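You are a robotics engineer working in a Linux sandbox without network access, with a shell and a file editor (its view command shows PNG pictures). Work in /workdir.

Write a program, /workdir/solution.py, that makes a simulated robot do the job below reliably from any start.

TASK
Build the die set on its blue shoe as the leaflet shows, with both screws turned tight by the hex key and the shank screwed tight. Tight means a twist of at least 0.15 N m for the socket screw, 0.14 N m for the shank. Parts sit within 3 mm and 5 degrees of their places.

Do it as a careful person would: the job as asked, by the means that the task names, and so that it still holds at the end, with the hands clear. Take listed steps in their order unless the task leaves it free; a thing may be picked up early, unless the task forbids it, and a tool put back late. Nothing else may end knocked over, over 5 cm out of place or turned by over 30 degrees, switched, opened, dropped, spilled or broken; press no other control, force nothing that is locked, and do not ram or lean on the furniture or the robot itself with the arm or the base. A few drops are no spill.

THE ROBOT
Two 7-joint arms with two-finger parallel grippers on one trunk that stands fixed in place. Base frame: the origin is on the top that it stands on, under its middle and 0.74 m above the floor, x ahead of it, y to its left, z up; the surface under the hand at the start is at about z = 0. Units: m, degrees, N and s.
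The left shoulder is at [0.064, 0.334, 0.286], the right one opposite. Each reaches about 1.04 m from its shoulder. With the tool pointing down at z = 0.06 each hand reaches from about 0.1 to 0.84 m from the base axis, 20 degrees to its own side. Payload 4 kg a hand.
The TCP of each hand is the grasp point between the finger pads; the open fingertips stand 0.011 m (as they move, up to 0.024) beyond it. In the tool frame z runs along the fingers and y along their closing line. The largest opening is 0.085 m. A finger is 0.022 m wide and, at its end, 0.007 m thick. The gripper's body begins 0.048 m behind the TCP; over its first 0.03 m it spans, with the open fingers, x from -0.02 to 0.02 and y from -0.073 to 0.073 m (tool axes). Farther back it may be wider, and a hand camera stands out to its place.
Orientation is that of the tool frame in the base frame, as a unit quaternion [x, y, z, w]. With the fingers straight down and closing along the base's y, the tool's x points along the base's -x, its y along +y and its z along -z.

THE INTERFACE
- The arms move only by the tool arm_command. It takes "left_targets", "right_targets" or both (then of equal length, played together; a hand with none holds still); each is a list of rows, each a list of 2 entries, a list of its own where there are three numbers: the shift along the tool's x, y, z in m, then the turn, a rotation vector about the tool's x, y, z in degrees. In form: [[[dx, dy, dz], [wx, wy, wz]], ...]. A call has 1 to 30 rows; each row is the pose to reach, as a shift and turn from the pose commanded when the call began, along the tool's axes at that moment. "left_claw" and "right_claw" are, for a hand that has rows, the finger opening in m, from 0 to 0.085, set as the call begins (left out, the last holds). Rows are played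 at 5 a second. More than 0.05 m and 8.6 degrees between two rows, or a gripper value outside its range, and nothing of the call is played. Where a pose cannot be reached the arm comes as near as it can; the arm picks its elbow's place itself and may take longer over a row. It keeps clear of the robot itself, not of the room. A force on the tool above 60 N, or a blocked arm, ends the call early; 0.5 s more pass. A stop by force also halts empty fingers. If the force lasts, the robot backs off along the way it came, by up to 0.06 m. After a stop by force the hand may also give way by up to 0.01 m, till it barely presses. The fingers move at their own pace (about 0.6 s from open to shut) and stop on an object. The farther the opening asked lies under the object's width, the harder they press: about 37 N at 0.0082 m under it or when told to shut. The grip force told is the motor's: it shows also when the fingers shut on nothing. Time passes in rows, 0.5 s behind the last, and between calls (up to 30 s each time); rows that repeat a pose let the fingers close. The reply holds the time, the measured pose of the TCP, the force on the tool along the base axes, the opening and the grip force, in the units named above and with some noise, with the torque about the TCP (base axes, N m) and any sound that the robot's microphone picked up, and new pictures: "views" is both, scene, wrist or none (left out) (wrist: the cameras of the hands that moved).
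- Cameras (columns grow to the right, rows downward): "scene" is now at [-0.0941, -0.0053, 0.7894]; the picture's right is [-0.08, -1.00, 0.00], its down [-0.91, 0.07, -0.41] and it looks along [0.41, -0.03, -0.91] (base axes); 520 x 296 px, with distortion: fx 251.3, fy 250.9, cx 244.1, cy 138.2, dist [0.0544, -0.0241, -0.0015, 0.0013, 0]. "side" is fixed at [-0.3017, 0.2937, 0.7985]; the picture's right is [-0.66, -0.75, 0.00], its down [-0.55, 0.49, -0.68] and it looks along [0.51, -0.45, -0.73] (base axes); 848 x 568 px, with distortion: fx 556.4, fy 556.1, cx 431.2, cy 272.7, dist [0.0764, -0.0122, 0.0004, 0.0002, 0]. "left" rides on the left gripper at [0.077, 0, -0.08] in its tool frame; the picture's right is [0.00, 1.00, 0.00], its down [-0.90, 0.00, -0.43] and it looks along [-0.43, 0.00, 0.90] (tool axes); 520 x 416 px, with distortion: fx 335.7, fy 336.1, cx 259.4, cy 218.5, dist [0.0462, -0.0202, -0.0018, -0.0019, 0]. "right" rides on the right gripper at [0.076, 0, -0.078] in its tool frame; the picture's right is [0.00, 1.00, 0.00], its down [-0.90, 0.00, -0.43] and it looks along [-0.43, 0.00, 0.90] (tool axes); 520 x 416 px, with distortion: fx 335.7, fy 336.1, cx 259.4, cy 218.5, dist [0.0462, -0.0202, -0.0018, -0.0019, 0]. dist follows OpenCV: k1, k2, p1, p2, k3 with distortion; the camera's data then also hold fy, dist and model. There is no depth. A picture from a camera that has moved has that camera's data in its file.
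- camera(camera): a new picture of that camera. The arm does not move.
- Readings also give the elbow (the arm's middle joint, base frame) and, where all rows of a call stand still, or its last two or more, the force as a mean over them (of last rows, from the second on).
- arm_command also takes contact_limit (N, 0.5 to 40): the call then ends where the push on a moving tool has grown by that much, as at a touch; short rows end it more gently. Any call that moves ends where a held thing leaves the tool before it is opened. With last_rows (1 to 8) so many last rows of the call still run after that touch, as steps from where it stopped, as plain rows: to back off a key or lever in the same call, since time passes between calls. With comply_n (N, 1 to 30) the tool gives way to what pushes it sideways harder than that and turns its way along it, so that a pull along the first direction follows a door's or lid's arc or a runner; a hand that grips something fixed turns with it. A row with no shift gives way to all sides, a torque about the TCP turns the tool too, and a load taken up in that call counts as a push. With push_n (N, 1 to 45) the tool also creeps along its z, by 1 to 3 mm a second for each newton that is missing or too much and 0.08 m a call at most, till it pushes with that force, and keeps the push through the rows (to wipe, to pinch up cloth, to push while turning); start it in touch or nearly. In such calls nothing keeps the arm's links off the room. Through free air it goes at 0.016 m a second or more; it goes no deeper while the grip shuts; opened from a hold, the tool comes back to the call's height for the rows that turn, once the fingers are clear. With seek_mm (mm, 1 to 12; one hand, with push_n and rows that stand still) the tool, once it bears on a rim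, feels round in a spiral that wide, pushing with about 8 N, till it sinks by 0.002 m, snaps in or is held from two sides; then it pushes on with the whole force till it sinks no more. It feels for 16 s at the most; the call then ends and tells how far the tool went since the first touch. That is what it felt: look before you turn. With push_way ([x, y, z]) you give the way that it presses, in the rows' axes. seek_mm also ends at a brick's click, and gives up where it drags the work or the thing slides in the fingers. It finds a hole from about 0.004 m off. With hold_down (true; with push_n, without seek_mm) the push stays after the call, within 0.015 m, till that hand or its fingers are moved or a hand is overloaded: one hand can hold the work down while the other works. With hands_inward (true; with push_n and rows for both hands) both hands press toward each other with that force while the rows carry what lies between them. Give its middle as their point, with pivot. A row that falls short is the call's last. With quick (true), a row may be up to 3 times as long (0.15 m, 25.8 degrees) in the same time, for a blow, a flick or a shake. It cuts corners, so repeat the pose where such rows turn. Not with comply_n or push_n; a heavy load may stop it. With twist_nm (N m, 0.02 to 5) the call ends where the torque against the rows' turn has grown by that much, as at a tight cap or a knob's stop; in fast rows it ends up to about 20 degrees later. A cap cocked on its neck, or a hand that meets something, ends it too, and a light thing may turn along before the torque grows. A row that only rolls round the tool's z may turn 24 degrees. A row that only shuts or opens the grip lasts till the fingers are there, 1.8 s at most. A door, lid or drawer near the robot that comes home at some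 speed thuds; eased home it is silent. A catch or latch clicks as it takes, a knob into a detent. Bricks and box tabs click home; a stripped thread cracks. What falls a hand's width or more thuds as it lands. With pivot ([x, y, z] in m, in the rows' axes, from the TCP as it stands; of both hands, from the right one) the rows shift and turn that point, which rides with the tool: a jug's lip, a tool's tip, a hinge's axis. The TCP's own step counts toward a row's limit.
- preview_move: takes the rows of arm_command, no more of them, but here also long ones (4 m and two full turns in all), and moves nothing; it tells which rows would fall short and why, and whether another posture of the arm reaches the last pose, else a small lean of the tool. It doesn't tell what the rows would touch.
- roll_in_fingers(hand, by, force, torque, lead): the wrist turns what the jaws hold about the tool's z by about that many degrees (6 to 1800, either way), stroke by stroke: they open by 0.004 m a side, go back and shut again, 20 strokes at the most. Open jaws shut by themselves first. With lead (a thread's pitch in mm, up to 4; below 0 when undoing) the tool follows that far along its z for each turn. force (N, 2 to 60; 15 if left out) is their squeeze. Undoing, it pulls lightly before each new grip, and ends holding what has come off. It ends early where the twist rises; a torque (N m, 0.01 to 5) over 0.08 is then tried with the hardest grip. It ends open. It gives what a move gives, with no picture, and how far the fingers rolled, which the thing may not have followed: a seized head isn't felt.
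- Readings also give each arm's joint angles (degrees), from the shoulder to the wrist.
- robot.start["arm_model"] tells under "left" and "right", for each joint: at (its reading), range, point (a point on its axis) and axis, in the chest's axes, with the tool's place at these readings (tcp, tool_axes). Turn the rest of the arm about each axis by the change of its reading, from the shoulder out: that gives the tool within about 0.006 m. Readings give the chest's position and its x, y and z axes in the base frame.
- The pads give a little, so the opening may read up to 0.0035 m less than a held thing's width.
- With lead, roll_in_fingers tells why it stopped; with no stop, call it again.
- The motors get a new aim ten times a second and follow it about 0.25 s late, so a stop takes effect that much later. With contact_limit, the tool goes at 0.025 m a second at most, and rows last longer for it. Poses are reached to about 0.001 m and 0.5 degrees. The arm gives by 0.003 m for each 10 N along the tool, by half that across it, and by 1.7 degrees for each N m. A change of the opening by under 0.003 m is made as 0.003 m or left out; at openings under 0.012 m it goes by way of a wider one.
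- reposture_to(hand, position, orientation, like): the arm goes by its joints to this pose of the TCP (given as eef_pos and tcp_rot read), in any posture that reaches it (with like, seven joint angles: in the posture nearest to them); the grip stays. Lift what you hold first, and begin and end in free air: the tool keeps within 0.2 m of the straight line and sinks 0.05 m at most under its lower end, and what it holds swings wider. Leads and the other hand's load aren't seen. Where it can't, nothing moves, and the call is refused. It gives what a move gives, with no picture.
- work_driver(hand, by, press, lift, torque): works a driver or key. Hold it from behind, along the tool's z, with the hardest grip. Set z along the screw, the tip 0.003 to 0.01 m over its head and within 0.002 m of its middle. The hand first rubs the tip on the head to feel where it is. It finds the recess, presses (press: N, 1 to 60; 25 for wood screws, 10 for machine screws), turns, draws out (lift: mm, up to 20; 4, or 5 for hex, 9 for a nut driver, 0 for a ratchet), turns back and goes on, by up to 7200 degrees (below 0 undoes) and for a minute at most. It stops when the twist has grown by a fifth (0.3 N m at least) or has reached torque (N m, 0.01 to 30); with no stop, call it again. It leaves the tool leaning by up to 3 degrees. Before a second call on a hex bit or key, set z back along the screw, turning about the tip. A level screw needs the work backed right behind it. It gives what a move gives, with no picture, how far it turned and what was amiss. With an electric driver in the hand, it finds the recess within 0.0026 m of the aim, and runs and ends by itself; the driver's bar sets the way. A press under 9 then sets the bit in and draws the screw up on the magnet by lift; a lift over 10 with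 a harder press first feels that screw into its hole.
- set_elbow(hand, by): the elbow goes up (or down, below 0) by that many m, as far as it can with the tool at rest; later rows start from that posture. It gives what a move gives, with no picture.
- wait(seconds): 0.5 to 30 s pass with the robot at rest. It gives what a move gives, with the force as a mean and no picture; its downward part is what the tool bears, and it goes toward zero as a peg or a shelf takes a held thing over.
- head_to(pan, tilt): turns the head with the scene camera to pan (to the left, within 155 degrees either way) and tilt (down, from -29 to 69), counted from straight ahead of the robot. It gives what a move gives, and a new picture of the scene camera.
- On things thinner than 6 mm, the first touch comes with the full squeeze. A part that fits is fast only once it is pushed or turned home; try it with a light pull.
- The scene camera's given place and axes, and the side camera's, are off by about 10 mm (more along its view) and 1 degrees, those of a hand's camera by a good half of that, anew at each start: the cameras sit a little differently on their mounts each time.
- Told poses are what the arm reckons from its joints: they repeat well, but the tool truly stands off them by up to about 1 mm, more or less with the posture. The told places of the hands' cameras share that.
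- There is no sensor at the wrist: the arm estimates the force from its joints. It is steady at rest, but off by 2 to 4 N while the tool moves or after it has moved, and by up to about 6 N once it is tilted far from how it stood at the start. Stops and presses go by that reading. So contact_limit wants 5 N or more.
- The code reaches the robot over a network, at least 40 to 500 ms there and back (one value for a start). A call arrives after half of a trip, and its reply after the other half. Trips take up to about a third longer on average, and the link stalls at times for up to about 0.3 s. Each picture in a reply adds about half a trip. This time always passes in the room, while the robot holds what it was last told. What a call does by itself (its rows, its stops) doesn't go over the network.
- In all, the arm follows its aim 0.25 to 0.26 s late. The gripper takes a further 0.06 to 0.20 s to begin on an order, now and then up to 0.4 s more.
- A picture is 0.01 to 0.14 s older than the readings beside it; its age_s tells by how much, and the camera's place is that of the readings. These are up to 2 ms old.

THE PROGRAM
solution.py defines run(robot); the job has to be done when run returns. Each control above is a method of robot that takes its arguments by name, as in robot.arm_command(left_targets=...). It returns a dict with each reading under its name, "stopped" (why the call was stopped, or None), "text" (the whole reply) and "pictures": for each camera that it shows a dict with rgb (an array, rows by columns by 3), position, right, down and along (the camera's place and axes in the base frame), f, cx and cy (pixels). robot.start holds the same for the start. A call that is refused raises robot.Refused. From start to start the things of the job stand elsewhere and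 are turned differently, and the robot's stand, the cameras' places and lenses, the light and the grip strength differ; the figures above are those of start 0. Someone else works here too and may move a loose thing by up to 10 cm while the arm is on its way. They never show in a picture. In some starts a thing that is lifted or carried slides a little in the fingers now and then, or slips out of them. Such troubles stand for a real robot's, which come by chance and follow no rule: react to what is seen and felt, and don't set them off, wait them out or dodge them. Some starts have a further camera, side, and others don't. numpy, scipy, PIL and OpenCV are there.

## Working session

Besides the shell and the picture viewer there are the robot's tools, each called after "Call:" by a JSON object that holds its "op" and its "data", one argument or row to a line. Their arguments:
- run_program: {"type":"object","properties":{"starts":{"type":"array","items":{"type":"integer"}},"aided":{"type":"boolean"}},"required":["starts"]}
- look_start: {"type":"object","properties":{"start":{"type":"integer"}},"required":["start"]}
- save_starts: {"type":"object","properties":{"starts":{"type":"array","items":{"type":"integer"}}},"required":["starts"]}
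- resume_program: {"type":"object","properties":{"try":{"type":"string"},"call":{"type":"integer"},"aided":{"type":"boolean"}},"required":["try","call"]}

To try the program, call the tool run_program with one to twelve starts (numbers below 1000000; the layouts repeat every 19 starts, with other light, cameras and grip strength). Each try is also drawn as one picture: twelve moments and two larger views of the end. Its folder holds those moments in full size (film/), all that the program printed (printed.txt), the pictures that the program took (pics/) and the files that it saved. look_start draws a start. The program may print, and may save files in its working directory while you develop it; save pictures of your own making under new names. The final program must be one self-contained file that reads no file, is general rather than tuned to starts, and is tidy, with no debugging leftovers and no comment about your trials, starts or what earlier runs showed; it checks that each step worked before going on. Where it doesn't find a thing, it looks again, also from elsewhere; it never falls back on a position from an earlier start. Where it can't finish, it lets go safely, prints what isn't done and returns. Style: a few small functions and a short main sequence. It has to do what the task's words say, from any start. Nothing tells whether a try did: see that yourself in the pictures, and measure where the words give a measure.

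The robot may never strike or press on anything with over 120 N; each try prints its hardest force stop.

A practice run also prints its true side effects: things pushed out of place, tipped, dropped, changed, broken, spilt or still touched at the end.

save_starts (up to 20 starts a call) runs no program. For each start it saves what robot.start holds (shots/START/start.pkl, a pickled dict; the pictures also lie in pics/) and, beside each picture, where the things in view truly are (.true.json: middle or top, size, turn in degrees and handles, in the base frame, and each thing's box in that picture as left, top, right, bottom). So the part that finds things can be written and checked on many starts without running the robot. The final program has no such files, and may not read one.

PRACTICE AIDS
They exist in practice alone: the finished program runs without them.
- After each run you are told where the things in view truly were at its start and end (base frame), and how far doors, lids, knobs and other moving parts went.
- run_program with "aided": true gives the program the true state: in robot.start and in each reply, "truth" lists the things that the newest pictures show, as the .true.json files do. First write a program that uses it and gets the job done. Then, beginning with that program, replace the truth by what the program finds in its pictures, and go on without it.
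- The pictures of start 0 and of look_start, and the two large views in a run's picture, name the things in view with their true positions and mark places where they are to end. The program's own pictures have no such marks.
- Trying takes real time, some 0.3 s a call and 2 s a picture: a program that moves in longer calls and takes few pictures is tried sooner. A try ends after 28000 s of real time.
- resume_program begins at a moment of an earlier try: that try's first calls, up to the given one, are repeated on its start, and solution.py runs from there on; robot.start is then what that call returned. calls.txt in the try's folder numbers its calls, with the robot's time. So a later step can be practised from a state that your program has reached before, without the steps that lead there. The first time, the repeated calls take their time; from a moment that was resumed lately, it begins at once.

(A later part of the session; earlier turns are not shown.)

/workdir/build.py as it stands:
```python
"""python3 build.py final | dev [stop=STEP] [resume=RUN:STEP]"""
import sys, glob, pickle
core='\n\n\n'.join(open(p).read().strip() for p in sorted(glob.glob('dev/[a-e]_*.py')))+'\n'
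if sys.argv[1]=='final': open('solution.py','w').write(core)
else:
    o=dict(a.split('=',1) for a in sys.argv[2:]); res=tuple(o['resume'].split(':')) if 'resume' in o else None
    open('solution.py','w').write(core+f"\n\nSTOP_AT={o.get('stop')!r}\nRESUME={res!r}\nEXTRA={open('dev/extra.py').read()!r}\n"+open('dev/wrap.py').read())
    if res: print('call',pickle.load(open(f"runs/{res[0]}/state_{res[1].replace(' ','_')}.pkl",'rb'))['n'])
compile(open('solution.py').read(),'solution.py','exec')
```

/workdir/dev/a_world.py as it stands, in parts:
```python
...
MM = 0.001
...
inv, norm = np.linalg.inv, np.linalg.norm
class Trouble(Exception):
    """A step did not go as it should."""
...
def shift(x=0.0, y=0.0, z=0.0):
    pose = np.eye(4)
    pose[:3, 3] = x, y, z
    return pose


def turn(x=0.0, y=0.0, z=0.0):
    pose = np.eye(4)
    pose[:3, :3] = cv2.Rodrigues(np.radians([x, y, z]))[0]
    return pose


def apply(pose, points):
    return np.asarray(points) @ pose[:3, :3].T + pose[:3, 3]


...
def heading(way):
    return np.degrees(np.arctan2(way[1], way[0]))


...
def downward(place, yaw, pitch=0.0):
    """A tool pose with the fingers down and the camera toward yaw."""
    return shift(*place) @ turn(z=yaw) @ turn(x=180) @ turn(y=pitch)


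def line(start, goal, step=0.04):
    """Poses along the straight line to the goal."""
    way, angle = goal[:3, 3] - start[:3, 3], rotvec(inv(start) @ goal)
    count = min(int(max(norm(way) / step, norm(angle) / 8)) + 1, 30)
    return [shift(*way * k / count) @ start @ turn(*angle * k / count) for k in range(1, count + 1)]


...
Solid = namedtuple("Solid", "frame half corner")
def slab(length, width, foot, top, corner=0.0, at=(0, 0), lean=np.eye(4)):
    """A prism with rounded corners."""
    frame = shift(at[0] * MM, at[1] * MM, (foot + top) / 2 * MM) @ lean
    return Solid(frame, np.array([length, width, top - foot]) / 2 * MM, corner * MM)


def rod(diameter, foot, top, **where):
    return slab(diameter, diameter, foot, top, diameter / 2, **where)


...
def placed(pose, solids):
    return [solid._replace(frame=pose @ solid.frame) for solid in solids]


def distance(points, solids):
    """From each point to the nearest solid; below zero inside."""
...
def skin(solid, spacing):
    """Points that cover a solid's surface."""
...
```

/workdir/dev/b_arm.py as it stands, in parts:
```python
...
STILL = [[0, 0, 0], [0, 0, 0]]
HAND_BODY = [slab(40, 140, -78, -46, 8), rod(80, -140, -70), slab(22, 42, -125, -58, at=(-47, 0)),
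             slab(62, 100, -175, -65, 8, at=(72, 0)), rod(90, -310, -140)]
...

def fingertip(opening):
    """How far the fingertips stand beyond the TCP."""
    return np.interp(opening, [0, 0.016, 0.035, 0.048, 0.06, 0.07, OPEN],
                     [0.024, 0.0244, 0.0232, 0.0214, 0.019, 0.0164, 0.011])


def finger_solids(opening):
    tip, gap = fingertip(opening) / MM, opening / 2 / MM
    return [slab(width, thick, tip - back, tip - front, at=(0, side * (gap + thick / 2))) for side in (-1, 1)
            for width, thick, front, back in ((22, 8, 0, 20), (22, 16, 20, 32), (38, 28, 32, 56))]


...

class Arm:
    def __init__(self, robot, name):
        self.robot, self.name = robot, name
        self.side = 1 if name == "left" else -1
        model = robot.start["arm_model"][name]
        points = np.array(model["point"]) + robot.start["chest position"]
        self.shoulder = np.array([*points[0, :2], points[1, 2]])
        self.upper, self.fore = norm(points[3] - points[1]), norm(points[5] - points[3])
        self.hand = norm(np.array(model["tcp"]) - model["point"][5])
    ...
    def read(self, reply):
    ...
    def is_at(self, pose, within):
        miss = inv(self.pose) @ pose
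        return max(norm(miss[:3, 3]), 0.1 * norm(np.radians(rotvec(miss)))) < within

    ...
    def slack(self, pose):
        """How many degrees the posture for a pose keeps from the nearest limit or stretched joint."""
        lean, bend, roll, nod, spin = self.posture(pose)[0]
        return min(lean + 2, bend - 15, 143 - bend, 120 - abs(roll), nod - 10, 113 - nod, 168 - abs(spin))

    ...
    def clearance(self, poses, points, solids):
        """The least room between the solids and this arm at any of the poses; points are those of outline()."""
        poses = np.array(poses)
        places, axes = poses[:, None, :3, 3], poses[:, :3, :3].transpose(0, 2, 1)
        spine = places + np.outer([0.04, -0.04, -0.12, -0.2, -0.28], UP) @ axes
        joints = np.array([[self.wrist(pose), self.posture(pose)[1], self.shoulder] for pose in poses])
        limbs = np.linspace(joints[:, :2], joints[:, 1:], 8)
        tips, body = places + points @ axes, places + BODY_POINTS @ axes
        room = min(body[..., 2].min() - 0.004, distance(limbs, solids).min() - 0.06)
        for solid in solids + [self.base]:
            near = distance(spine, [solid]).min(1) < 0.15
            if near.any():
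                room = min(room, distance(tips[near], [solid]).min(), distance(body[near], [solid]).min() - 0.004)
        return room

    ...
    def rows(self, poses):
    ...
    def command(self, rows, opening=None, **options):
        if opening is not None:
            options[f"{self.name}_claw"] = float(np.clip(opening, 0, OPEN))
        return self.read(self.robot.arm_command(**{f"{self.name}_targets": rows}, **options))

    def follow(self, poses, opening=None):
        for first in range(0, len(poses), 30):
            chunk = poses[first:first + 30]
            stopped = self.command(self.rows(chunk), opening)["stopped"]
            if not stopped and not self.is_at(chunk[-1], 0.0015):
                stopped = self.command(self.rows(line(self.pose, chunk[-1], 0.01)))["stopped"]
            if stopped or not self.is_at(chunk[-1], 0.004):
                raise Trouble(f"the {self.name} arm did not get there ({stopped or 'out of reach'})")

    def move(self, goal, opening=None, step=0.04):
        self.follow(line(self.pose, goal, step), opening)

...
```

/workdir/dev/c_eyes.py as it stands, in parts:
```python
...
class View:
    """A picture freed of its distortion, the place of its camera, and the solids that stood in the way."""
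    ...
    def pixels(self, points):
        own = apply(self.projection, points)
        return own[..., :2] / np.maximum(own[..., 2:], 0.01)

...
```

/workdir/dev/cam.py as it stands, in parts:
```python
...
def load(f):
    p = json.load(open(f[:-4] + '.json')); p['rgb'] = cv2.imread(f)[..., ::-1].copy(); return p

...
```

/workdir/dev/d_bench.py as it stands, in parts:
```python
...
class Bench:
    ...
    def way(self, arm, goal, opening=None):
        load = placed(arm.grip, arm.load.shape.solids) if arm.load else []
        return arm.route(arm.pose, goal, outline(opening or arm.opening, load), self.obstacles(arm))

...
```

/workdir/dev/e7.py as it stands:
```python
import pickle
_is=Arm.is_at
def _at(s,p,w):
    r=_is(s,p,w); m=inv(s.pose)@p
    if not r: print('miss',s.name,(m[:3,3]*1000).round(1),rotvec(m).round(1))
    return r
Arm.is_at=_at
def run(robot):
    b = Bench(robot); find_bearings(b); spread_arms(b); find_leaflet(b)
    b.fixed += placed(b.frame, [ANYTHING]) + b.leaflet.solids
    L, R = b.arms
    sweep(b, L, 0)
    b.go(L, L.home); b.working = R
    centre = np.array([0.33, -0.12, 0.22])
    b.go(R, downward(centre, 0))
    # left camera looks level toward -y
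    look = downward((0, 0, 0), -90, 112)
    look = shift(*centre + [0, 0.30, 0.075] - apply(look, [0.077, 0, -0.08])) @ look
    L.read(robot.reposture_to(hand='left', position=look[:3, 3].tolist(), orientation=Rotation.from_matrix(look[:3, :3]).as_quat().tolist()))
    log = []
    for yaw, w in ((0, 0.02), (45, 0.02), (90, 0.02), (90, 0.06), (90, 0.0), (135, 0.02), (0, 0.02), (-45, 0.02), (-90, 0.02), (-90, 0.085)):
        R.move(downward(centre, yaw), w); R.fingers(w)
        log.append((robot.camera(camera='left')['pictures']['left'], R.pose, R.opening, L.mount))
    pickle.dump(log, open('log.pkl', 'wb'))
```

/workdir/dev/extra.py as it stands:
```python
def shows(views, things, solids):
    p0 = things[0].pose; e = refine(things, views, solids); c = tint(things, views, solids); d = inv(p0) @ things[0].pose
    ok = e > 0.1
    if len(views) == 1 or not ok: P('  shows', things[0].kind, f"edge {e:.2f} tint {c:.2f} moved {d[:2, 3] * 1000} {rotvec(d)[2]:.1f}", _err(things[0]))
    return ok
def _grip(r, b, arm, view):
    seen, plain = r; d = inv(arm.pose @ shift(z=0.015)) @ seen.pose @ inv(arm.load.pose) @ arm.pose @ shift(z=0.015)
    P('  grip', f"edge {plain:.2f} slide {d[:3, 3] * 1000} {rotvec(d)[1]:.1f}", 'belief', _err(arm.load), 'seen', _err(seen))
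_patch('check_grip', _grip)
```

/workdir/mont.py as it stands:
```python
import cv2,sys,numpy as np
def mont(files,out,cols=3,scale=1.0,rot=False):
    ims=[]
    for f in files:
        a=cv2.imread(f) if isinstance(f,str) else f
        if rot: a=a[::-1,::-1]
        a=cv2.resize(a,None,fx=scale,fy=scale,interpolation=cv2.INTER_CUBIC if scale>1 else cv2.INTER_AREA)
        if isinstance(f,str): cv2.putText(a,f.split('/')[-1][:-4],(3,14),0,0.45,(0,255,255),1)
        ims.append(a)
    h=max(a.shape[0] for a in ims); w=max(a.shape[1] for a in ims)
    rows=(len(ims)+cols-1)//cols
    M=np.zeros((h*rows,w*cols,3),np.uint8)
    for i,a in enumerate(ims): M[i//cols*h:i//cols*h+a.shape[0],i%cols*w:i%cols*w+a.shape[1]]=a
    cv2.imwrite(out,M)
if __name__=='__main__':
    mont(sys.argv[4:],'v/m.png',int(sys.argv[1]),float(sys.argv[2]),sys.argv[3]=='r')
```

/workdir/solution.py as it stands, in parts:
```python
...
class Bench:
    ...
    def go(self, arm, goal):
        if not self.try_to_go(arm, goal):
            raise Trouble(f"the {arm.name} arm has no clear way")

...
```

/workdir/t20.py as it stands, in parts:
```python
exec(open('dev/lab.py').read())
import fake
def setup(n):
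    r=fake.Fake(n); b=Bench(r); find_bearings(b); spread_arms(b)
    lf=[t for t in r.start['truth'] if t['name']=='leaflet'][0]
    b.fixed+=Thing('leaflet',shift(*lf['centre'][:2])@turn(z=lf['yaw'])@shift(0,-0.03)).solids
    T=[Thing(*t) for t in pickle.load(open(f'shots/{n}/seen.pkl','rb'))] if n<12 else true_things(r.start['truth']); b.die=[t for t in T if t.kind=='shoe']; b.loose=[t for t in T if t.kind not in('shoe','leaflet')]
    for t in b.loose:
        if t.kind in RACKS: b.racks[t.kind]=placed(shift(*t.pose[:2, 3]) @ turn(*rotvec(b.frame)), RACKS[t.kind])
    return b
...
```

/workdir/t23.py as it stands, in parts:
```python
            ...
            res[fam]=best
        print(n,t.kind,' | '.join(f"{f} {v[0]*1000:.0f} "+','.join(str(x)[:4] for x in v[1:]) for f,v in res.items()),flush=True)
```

```bash
cd /workdir && python3 - <<'EOF'
s=open('dev/b_arm.py').read()
old=s[s.index('    def follow(self, poses'):s.index('    def move(self, goal')]
new='''    def follow(self, poses, opening=None):
        for first in range(0, len(poses), 29):
            chunk = poses[first:first + 29]
            stopped = self.command(self.rows(chunk + chunk[-1:]), opening)["stopped"]
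            if not stopped and not self.is_at(chunk[-1], 0.0015):
                stopped = self.command(self.rows(line(self.pose, chunk[-1], 0.01)))["stopped"]
            if stopped or not self.is_at(chunk[-1], 0.004):
                raise Trouble(f"the {self.name} arm did not get there ({stopped or 'out of reach'})")

'''
s=s.replace(old,new); open('dev/b_arm.py','w').write(s)
EOF
cat > t24.py <<'EOF'
exec(open('t20.py').read().split("if __name__")[0])
b=setup(6); L,R=b.arms
centre=np.array([0.36,-0.12,0.2])
for yaw in range(-150,-20,10):
    o=[]
    for p in(-50,-60,-70):
        look=downward((0,0,0),yaw,p); d=(look@turn(y=-25))[:3,2]
        look=shift(*centre+[0,0,0.08]-0.3*d-apply(look,[0.077,0,-0.08]))@look
        o.append('%d: %.0f %s'%(p,L.slack(look),bool(b.way(L,look))))
    print(yaw,o,d)
for yaw in range(30,160,10):
    o=[]
    for p in(-50,-60,-70):
        look=downward((0,0,0),yaw,p); d=(look@turn(y=-25))[:3,2]
        look=shift(*centre+[0,0,0.08]-0.3*d-apply(look,[0.077,0,-0.08]))@look
        o.append('%d: %.0f %s'%(p,L.slack(look),bool(b.way(L,look))))
    print(yaw,o,d)
EOF
python3 t24.py
```

```text
-150 ['-50: -9 False', '-60: -10 False', '-70: -11 False'] [0.863 0.498 0.087]
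-140 ['-50: -22 False', '-60: -22 False', '-70: -23 False'] [0.763 0.64  0.087]
-130 ['-50: -26 False', '-60: -27 False', '-70: -27 False'] [0.64  0.763 0.087]
-120 ['-50: -29 False', '-60: -31 False', '-70: -32 False'] [0.498 0.863 0.087]
-110 ['-50: -33 False', '-60: -35 False', '-70: -37 False'] [0.341 0.936 0.087]
-100 ['-50: -36 False', '-60: -39 False', '-70: -41 False'] [0.173 0.981 0.087]
-90 ['-50: -39 False', '-60: -42 False', '-70: -45 False'] [-0.     0.996  0.087]
-80 ['-50: -41 False', '-60: -45 False', '-70: -49 False'] [-0.173  0.981  0.087]
-70 ['-50: -42 False', '-60: -47 False', '-70: -52 False'] [-0.341  0.936  0.087]
-60 ['-50: -43 False', '-60: -48 False', '-70: -53 False'] [-0.498  0.863  0.087]
-50 ['-50: -43 False', '-60: -48 False', '-70: -53 False'] [-0.64   0.763  0.087]
-40 ['-50: -42 False', '-60: -47 False', '-70: -51 False'] [-0.763  0.64   0.087]
-30 ['-50: -40 False', '-60: -44 False', '-70: -48 False'] [-0.863  0.498  0.087]
30 ['-50: -21 False', '-60: -21 False', '-70: -21 False'] [-0.863 -0.498  0.087]
40 ['-50: -4 False', '-60: -6 False', '-70: -7 False'] [-0.763 -0.64   0.087]
50 ['-50: 8 True', '-60: 7 True', '-70: 5 False'] [-0.64  -0.763  0.087]
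60 ['-50: 18 True', '-60: 17 True', '-70: 15 True'] [-0.498 -0.863  0.087]
70 ['-50: 23 True', '-60: 26 True', '-70: 23 True'] [-0.341 -0.936  0.087]
80 ['-50: 14 True', '-60: 21 True', '-70: 28 True'] [-0.173 -0.981  0.087]
90 ['-50: 5 True', '-60: 11 True', '-70: 13 True'] [-0.    -0.996  0.087]
100 ['-50: -5 False', '-60: 1 True', '-70: -1 False'] [ 0.173 -0.981  0.087]
110 ['-50: -15 False', '-60: -10 False', '-70: -14 False'] [ 0.341 -0.936  0.087]
120 ['-50: -21 False', '-60: -21 False', '-70: -24 False'] [ 0.498 -0.863  0.087]
130 ['-50: -20 False', '-60: -19 False', '-70: -22 False'] [ 0.64  -0.763  0.087]
140 ['-50: -12 False', '-60: -7 False', '-70: -11 False'] [ 0.763 -0.64   0.087]
150 ['-50: -2 False', '-60: 4 False', '-70: 2 False'] [ 0.863 -0.498  0.087]
```

```bash
cd /workdir && python3 - <<'EOF'
s=open('dev/e7.py').read()
a=s.index("    b.go(L, L.home)"); z=s.index("    log = []")
s=s[:a]+'''    centre = np.array([0.33, -0.12, 0.2])
    look = downward((0, 0, 0), 75, -62); d = (look @ turn(y=-25))[:3, 2]
    look = shift(*centre + [0, 0, 0.07] - 0.29 * d - apply(look, [0.077, 0, -0.08])) @ look
    b.go(L, look); b.working = R
    b.go(R, downward(centre, -15))
'''+s[z:]
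s=s.replace("R.move(downward(centre, yaw), w)","R.move(downward(centre, yaw - 15), w)").replace("(135, 0.02), ","")
open('dev/e7.py','w').write(s)
EOF
python3 build.py final; cat dev/e7.py >> solution.py
```

```text
(no output)
```

Call:
{"op": "run_program", "data": {
  "starts": [6],
  "aided": true
}}

```text
start 6: the program ran to its end; ended at 118 s after 82 calls; force stops 0; side effects: none; picture: runs/013_start6/film.png
truly, at the start (base frame, m): thin pillar middle [0.295, -0.159, 0.056], turned -90.0 degrees; thick pillar middle [0.295, -0.199, 0.056], turned -90.0 degrees; die block middle [0.264, 0.298, 0.008], turned 22.0 degrees; die bush middle [0.206, 0.185, 0.008], turned 5.0 degrees; stripper plate middle [0.349, 0.202, 0.006], turned 39.0 degrees; die spring middle [0.206, 0.115, 0.025], turned -36.0 degrees; die spring middle [0.483, 0.182, 0.025], turned 147.0 degrees; top plate middle [0.438, 0.068, 0.01], turned 98.0 degrees; punch middle [0.329, -0.17, 0.028], turned 141.0 degrees; socket screw middle [0.228, -0.169, 0.005], turned 88.0 degrees; socket screw middle [0.148, -0.262, 0.005], turned 122.0 degrees; shank middle [0.455, -0.176, 0.018], turned 174.0 degrees; hex key middle [0.41, -0.271, 0.063], turned -90.0 degrees; leaflet middle [0.631, -0.016, 0.133], turned -86.0 degrees; carton middle [0.691, -0.365, 0.025], turned -89.0 degrees; die shoe middle [0.325, 0.0, 0.021], turned -90.0 degrees
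truly, at the end (base frame, m): thin pillar middle [0.295, -0.159, 0.056], turned -90.0 degrees; thick pillar middle [0.295, -0.199, 0.056], turned -90.0 degrees; die block middle [0.264, 0.298, 0.008], turned 22.0 degrees; die bush middle [0.206, 0.185, 0.008], turned 5.0 degrees; stripper plate middle [0.349, 0.202, 0.006], turned 39.0 degrees; die spring middle [0.206, 0.115, 0.025], turned -36.0 degrees; die spring middle [0.483, 0.182, 0.025], turned 147.0 degrees; top plate middle [0.438, 0.068, 0.01], turned 98.0 degrees; punch middle [0.329, -0.17, 0.028], turned 141.0 degrees; socket screw middle [0.228, -0.169, 0.005], turned 88.0 degrees; socket screw middle [0.148, -0.262, 0.005], turned 122.0 degrees; shank middle [0.455, -0.176, 0.018], turned 174.0 degrees; hex key middle [0.41, -0.271, 0.063], turned -90.0 degrees; die shoe middle [0.325, 0.0, 0.021], turned -90.0 degrees; leaflet middle [0.631, -0.016, 0.133], turned -86.0 degrees
miss left [-1.4 -0.5 -0.4] [ 0.2 -0.1  0. ]
miss left [ 0.7 -0.9  1.3] [ 0.2 -0.1  0.1]
miss left [-1.1 -1.   1.1] [-0.1  0.2  0.1]
miss left [ 0.5  1.1 -1.1] [-0.  -0.5 -0.1]
miss right [ 1.4 -0.6 -1.9] [ 0.1 -0.2  0.1]
```

```bash
cd /workdir && cat > t25.py <<'EOF'
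exec(open('dev/lab.py').read())
log=pickle.load(open('runs/013_start6/log.pkl','rb'))
def ortho(v,tool,k=2.0):
    """the picture projected on the tool plane that faces the camera most; 1 mm = k px"""
    eye=apply(inv(tool),v.place); ax=1 if abs(eye[0])>abs(eye[1]) else 0
    M=np.zeros((4,3)); M[ax,0]=0.001/k; M[ax,2]=-0.12; M[2,1]=0.001/k; M[2,2]=-0.2; M[3,2]=1
    im=cv2.warpPerspective(v.rgb[...,::-1],v.projection@tool@M,(int(240*k),int(235*k)),flags=cv2.INTER_CUBIC|cv2.WARP_INVERSE_MAP)
    im=np.uint8(255*(im/255.)**0.6)
    return im,np.linalg.inv(v.projection@tool@M),ax,eye
ims=[]
for i in map(int,sys.argv[1:]):
    pic,tool,w,mount=log[i]
    v=View(pic,[],mount); im,H,ax,eye=ortho(v,tool,3)
    for s in placed(tool,HAND_BODY+finger_solids(w)):
        p=v.pixels(skin(s,0.004)); p=cv2.perspectiveTransform(p[None],H)[0]
        cv2.polylines(im,[cv2.convexHull(np.int32(p))],True,(0,255,0),1)
    for x in range(-120,121,20): cv2.putText(im,str(x),((x+120)*3-10,12),0,0.4,(0,0,255)); cv2.line(im,((x+120)*3,14),((x+120)*3,24),(0,0,255))
    for z in range(-180,31,20): cv2.putText(im,str(z),(0,(z+200)*3+4),0,0.4,(0,0,255)); cv2.line(im,(36,(z+200)*3),(46,(z+200)*3),(0,0,255))
    print(i,w,'xy'[ax],eye); ims.append(im)
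mont(ims,'v/m.png',2,1)
EOF
python3 t25.py 0 2 7 8
```

```text
0 0.0195 x [-0.004 -0.289 -0.083]
2 0.0195 y [ 0.29  -0.003 -0.082]
7 0.0201 y [-0.291  0.003 -0.083]
8 0.0851 y [-0.29   0.004 -0.082]
```

View /workdir/v/m.png

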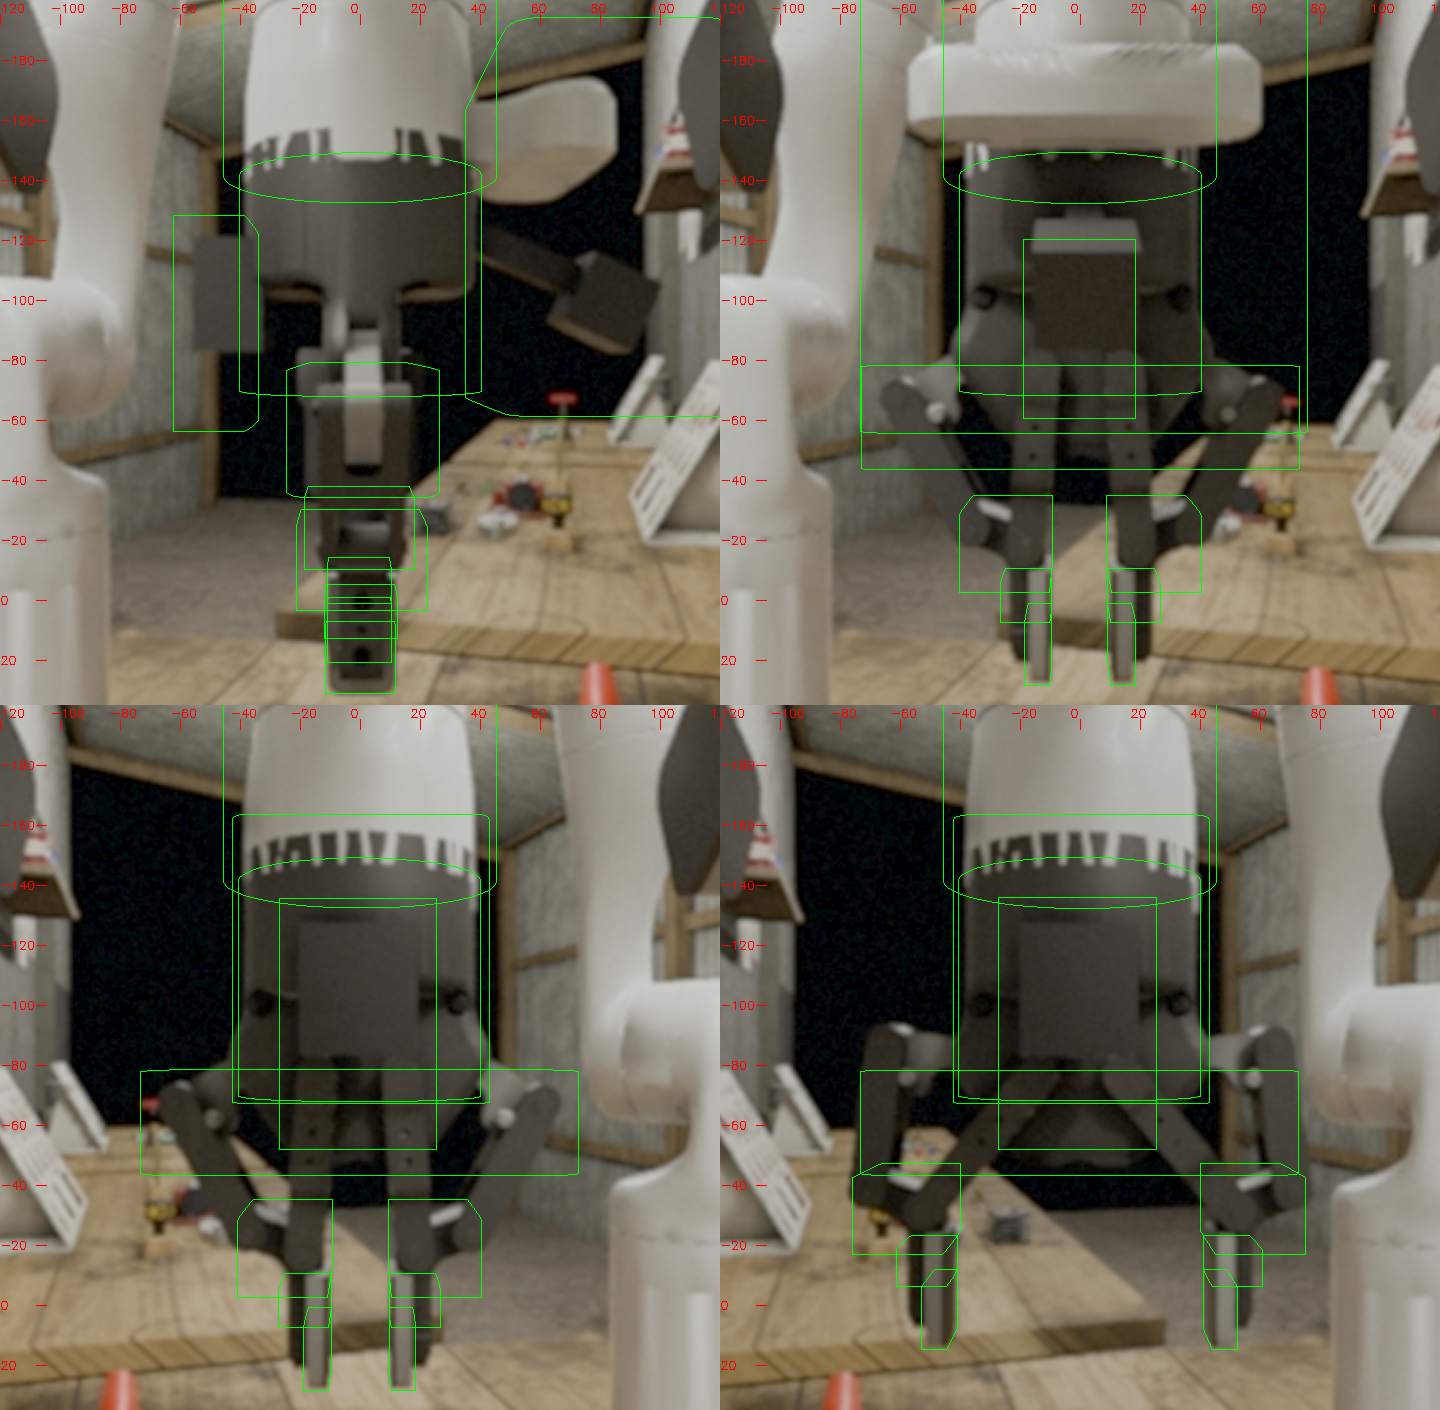

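```bash
cd /workdir && python3 - <<'EOF'
s=open('dev/b_arm.py').read()
a=s.index('HAND_BODY = ['); z=s.index('def fingertip')
s=s[:a]+'''HAND_BODY = [slab(38, 86, -100, -66, 8), slab(20, 36, -120, -82, at=(-43, 0)),
             slab(26, 28, -111, -85, at=(79, 0), lean=turn(y=-25)), slab(36, 14, -122, -102, at=(52, 0)),
             rod(78, -160, -99), slab(50, 92, -172, -133, 8, at=(58, 0)), rod(86, -310, -160)]
BODY_POINTS = np.concatenate([skin(solid, spacing) for solid, spacing in zip(HAND_BODY, [0.015] * 4 + [0.02, 0.025, 0.04])])


'''+s[z:]
a=s.index('def finger_solids'); z=s.index('class Arm')
s=s[:a]+'''def bar(start, end, width):
    """A link of a finger between two pivots (their y and z in the tool's frame)."""
    frame = shift(0, *(start + end) / 2 * MM) @ turn(x=heading(end - start)) @ turn(y=90)
    return Solid(frame, np.array([7, norm(end - start) / 2 + 7, width / 2]) * MM, 7 * MM)


def finger_solids(opening):
    tip, gap = fingertip(opening) / MM, opening / 2 / MM
    root, joint, heel, knuckle, drive = np.array([(13, -77), (gap + 7.5, tip - 44.5), (gap + 25.5, tip - 51),
                                                  (min(56 + gap / 3, 62), -63.5 - 0.56 * gap), (36, -83)])
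    finger = [slab(22, 7.5, tip - 38, tip, at=(0, gap + 3.75)), slab(15, 7, tip - 38, tip - 6, at=(0, gap + 10)),
              bar(root, joint, 38), bar(joint, heel, 27), bar(heel, knuckle, 27), bar(knuckle, drive, 14)]
    return finger + placed(turn(z=180), finger)


@cache
def finger_points(millimetres):
    return np.concatenate([skin(solid, 0.012) for solid in finger_solids(millimetres * MM)])


def outline(opening, load=()):
    """Points on the fingers and on what they carry, in the tool's frame."""
    return np.concatenate([finger_points(round(opening / MM))] + [skin(solid, 0.011) for solid in load])


'''+s[z:]
s=s.replace("distance(body[near], [solid]).min() - 0.004)","distance(body[near], [solid]).min() - 0.002)")
open('dev/b_arm.py','w').write(s)
EOF
python3 t25.py 0 2 3 8; python3 -c "
exec(open('dev/lab.py').read()); print(len(BODY_POINTS),len(outline(0.02)))"
```

```text
0 0.0195 x [-0.004 -0.289 -0.083]
2 0.0195 y [ 0.29  -0.003 -0.082]
3 0.0597 y [ 0.291 -0.003 -0.083]
8 0.0851 y [-0.29   0.004 -0.082]
502 744
```

View /workdir/v/m.png

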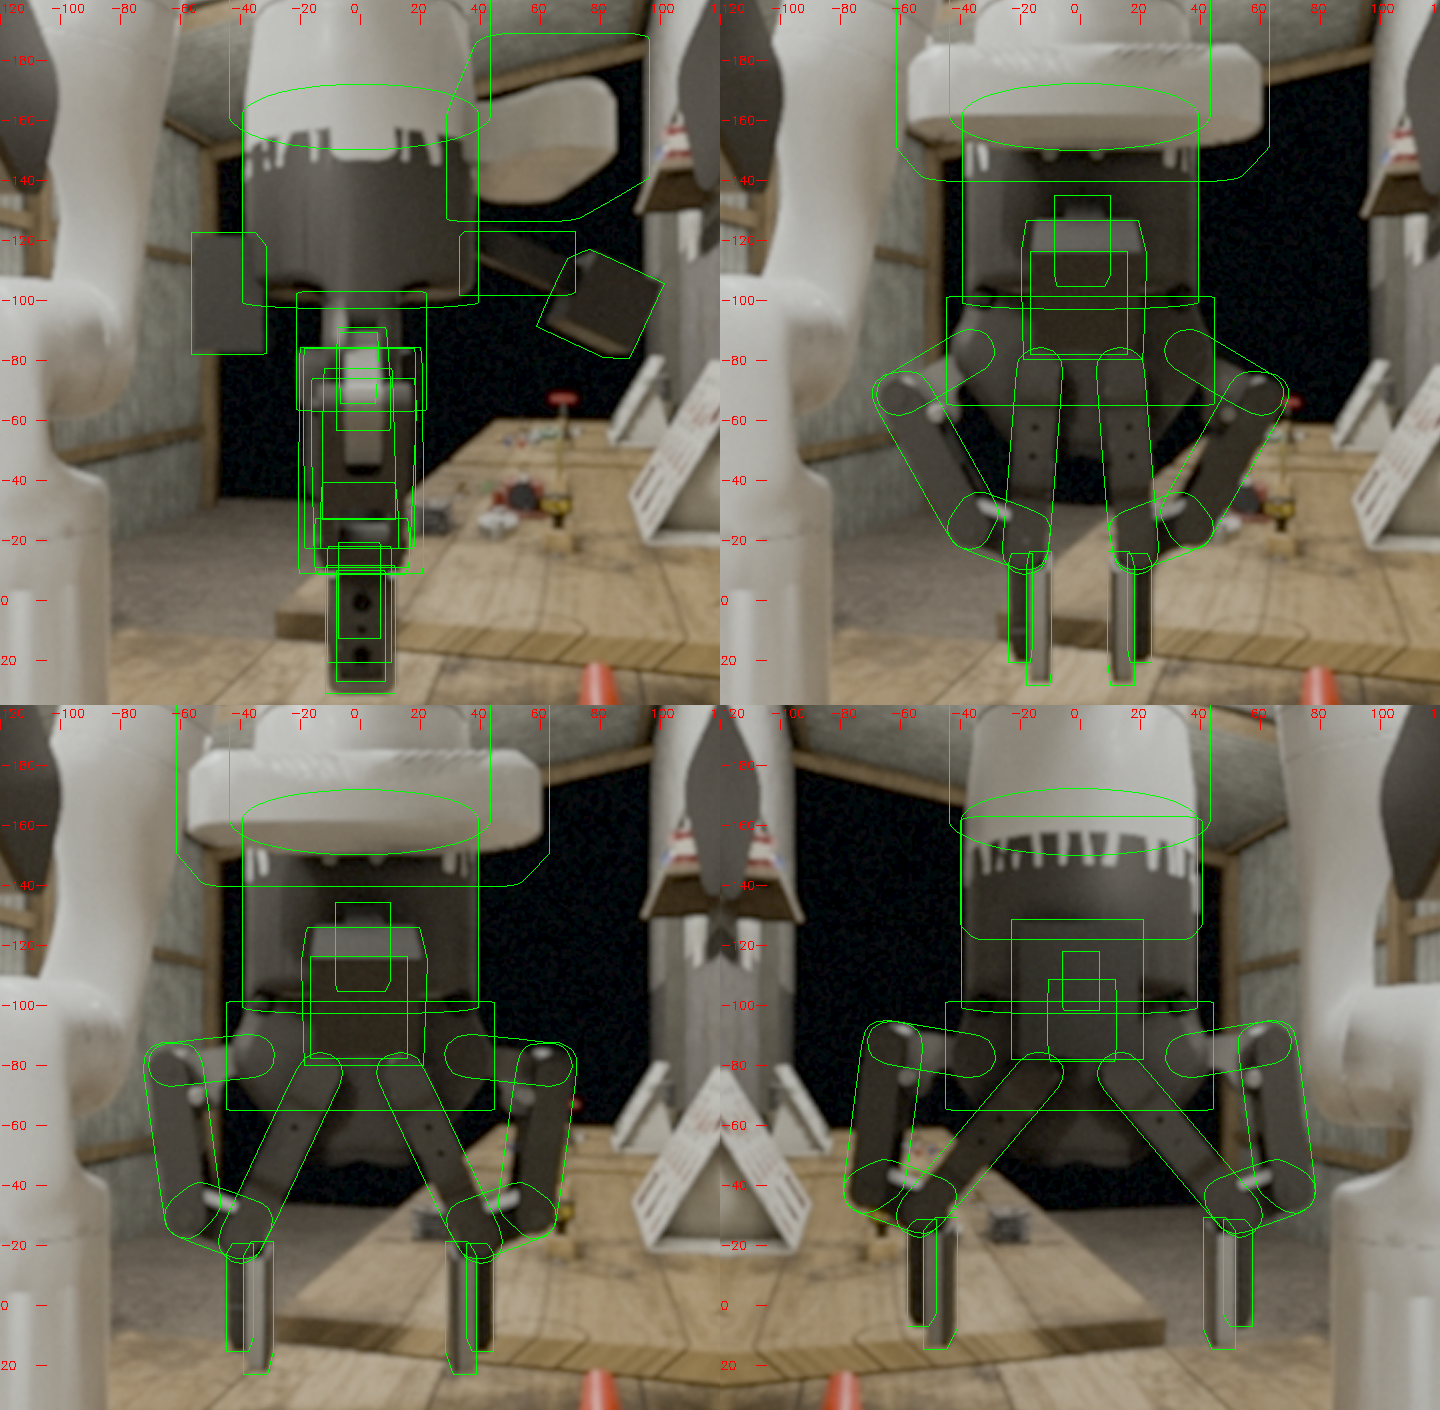

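```bash
cd /workdir && python3 - <<'EOF'
s=open('dev/b_arm.py').read()
s=s.replace("HAND_BODY = [slab(38, 86, -100, -66, 8), slab(20","HAND_BODY = [slab(38, 86, -100, -66, 8), slab(36, 56, -66, -48), slab(20")
s=s.replace("BODY_POINTS = np.concatenate([skin(solid, spacing) for solid, spacing in zip(HAND_BODY, [0.015] * 4 + [0.02, 0.025, 0.04])])","BODY_POINTS = np.concatenate([skin(solid, max(0.015, min(solid.half) * 0.75)) for solid in HAND_BODY])")
open('dev/b_arm.py','w').write(s)
s=open('t23.py').read()
s=s.replace("        print(n,t.kind,","        if res['head'][0]<0.006: print(n,t.kind,")
open('t23.py','w').write(s)
EOF
(python3 t23.py 0 1 2 3 4 5 12 13 14 > /tmp/a.txt 2>&1 &  python3 t23.py 6 7 8 9 10 11 15 16 17 18 > /tmp/b.txt 2>&1; wait); cat /tmp/a.txt /tmp/b.txt | sort -n
```

```text
0 screw head 1 l,42,0,0,-20 | shaft 4 l,26,0,0,0 | skew 4 l,26,-25,0,0 | roll 5 l,26,0,-10,-10 | ends -9 l,23.0,90,0,0
1 screw head -4 l,42,0,0,10 | shaft -2 l,26,0,0,0 | skew -2 l,26,-25,0,0 | roll 1 l,42,0,-10,20 | ends -2 l,23.0,90,0,-10
1 screw head -4 l,42,0,0,60 | shaft 8 r,10,0,0,-40 | skew 13 l,10,-25,0,60 | roll 13 r,10,0,10,-40 | ends -10 l,23.0,90,0,-20
4 screw head -1 l,42,0,0,-10 | shaft -8 l,26,0,0,-10 | skew 2 l,42,-25,0,-10 | roll 0 l,42,0,-10,10 | ends -9 l,23.0,90,0,-30
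4 screw head 1 r,42,0,0,-40 | shaft -4 l,10,0,0,40 | skew 9 l,26,-25,0,20 | roll 7 l,26,0,10,-20 | ends 12 l,23.0,90,0,-10
5 screw head -1 l,42,0,0,0 | shaft -2 l,26,0,0,40 | skew 5 l,26,-25,0,-10 | roll -1 l,26,0,10,20 | ends -7 r,23.0,90,0,40
6 screw head 5 l,42,0,0,30 | shaft 21 r,10,0,0,-40 | skew 23 r,26,25,0,-30 | roll 27 r,10,0,-10,-40 | ends 36 l,23.0,90,0,-20
6 shank head -3 l,43,0,0,0 | shaft 26 l,12,0,0,10 | skew 26 l,12,25,0,20 | roll 27 l,12,0,10,10 | ends -11 l,26.0,90,0,10
7 screw head 1 l,42,0,0,-20 | shaft 11 l,26,0,0,-20 | skew 5 r,10,25,0,0 | roll 14 l,26,0,10,-20 | ends -3 r,23.0,90,0,0
8 shank head 5 l,43,0,0,40 | shaft 16 l,12,0,0,20 | skew 22 l,12,-25,0,10 | roll 18 l,12,0,-10,20 | ends 20 l,26.0,90,0,0
9 screw head -5 l,42,0,0,-10 | shaft -2 l,10,0,0,-40 | skew 0 r,10,25,0,-40 | roll 1 r,10,0,10,-10 | ends 9 l,23.0,90,0,-10
12 screw head -7 l,42,0,0,50 | shaft 4 l,26,0,0,-10 | skew 6 l,26,25,0,10 | roll 5 l,10,0,-10,30 | ends -7 r,23.0,90,0,30
13 screw head 5 r,42,0,0,20 | shaft 9 l,10,0,0,0 | skew 15 l,26,25,0,10 | roll 20 l,26,0,-10,-10 | ends 1 l,23.0,90,0,40
15 screw head -2 l,42,0,0,-20 | shaft -13 l,26,0,0,-20 | skew 21 l,42,-25,0,-30 | roll 17 l,42,0,-10,30 | ends 12 l,23.0,90,0,30
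16 screw head -10 r,42,0,0,-20 | shaft 1 l,26,0,0,0 | skew 15 l,10,25,0,-10 | roll 8 l,10,0,-10,0 | ends -9 l,23.0,90,0,40
16 screw head -3 r,42,0,0,-40 | shaft 15 r,10,0,0,-30 | skew 14 r,26,25,0,20 | roll 18 r,26,0,-10,-40 | ends 27 l,23.0,90,0,-20
17 screw head -2 l,42,0,0,0 | shaft 3 l,10,0,0,-10 | skew 8 l,10,-25,0,0 | roll 3 l,10,0,-10,-10 | ends 9 r,23.0,90,0,-40
```

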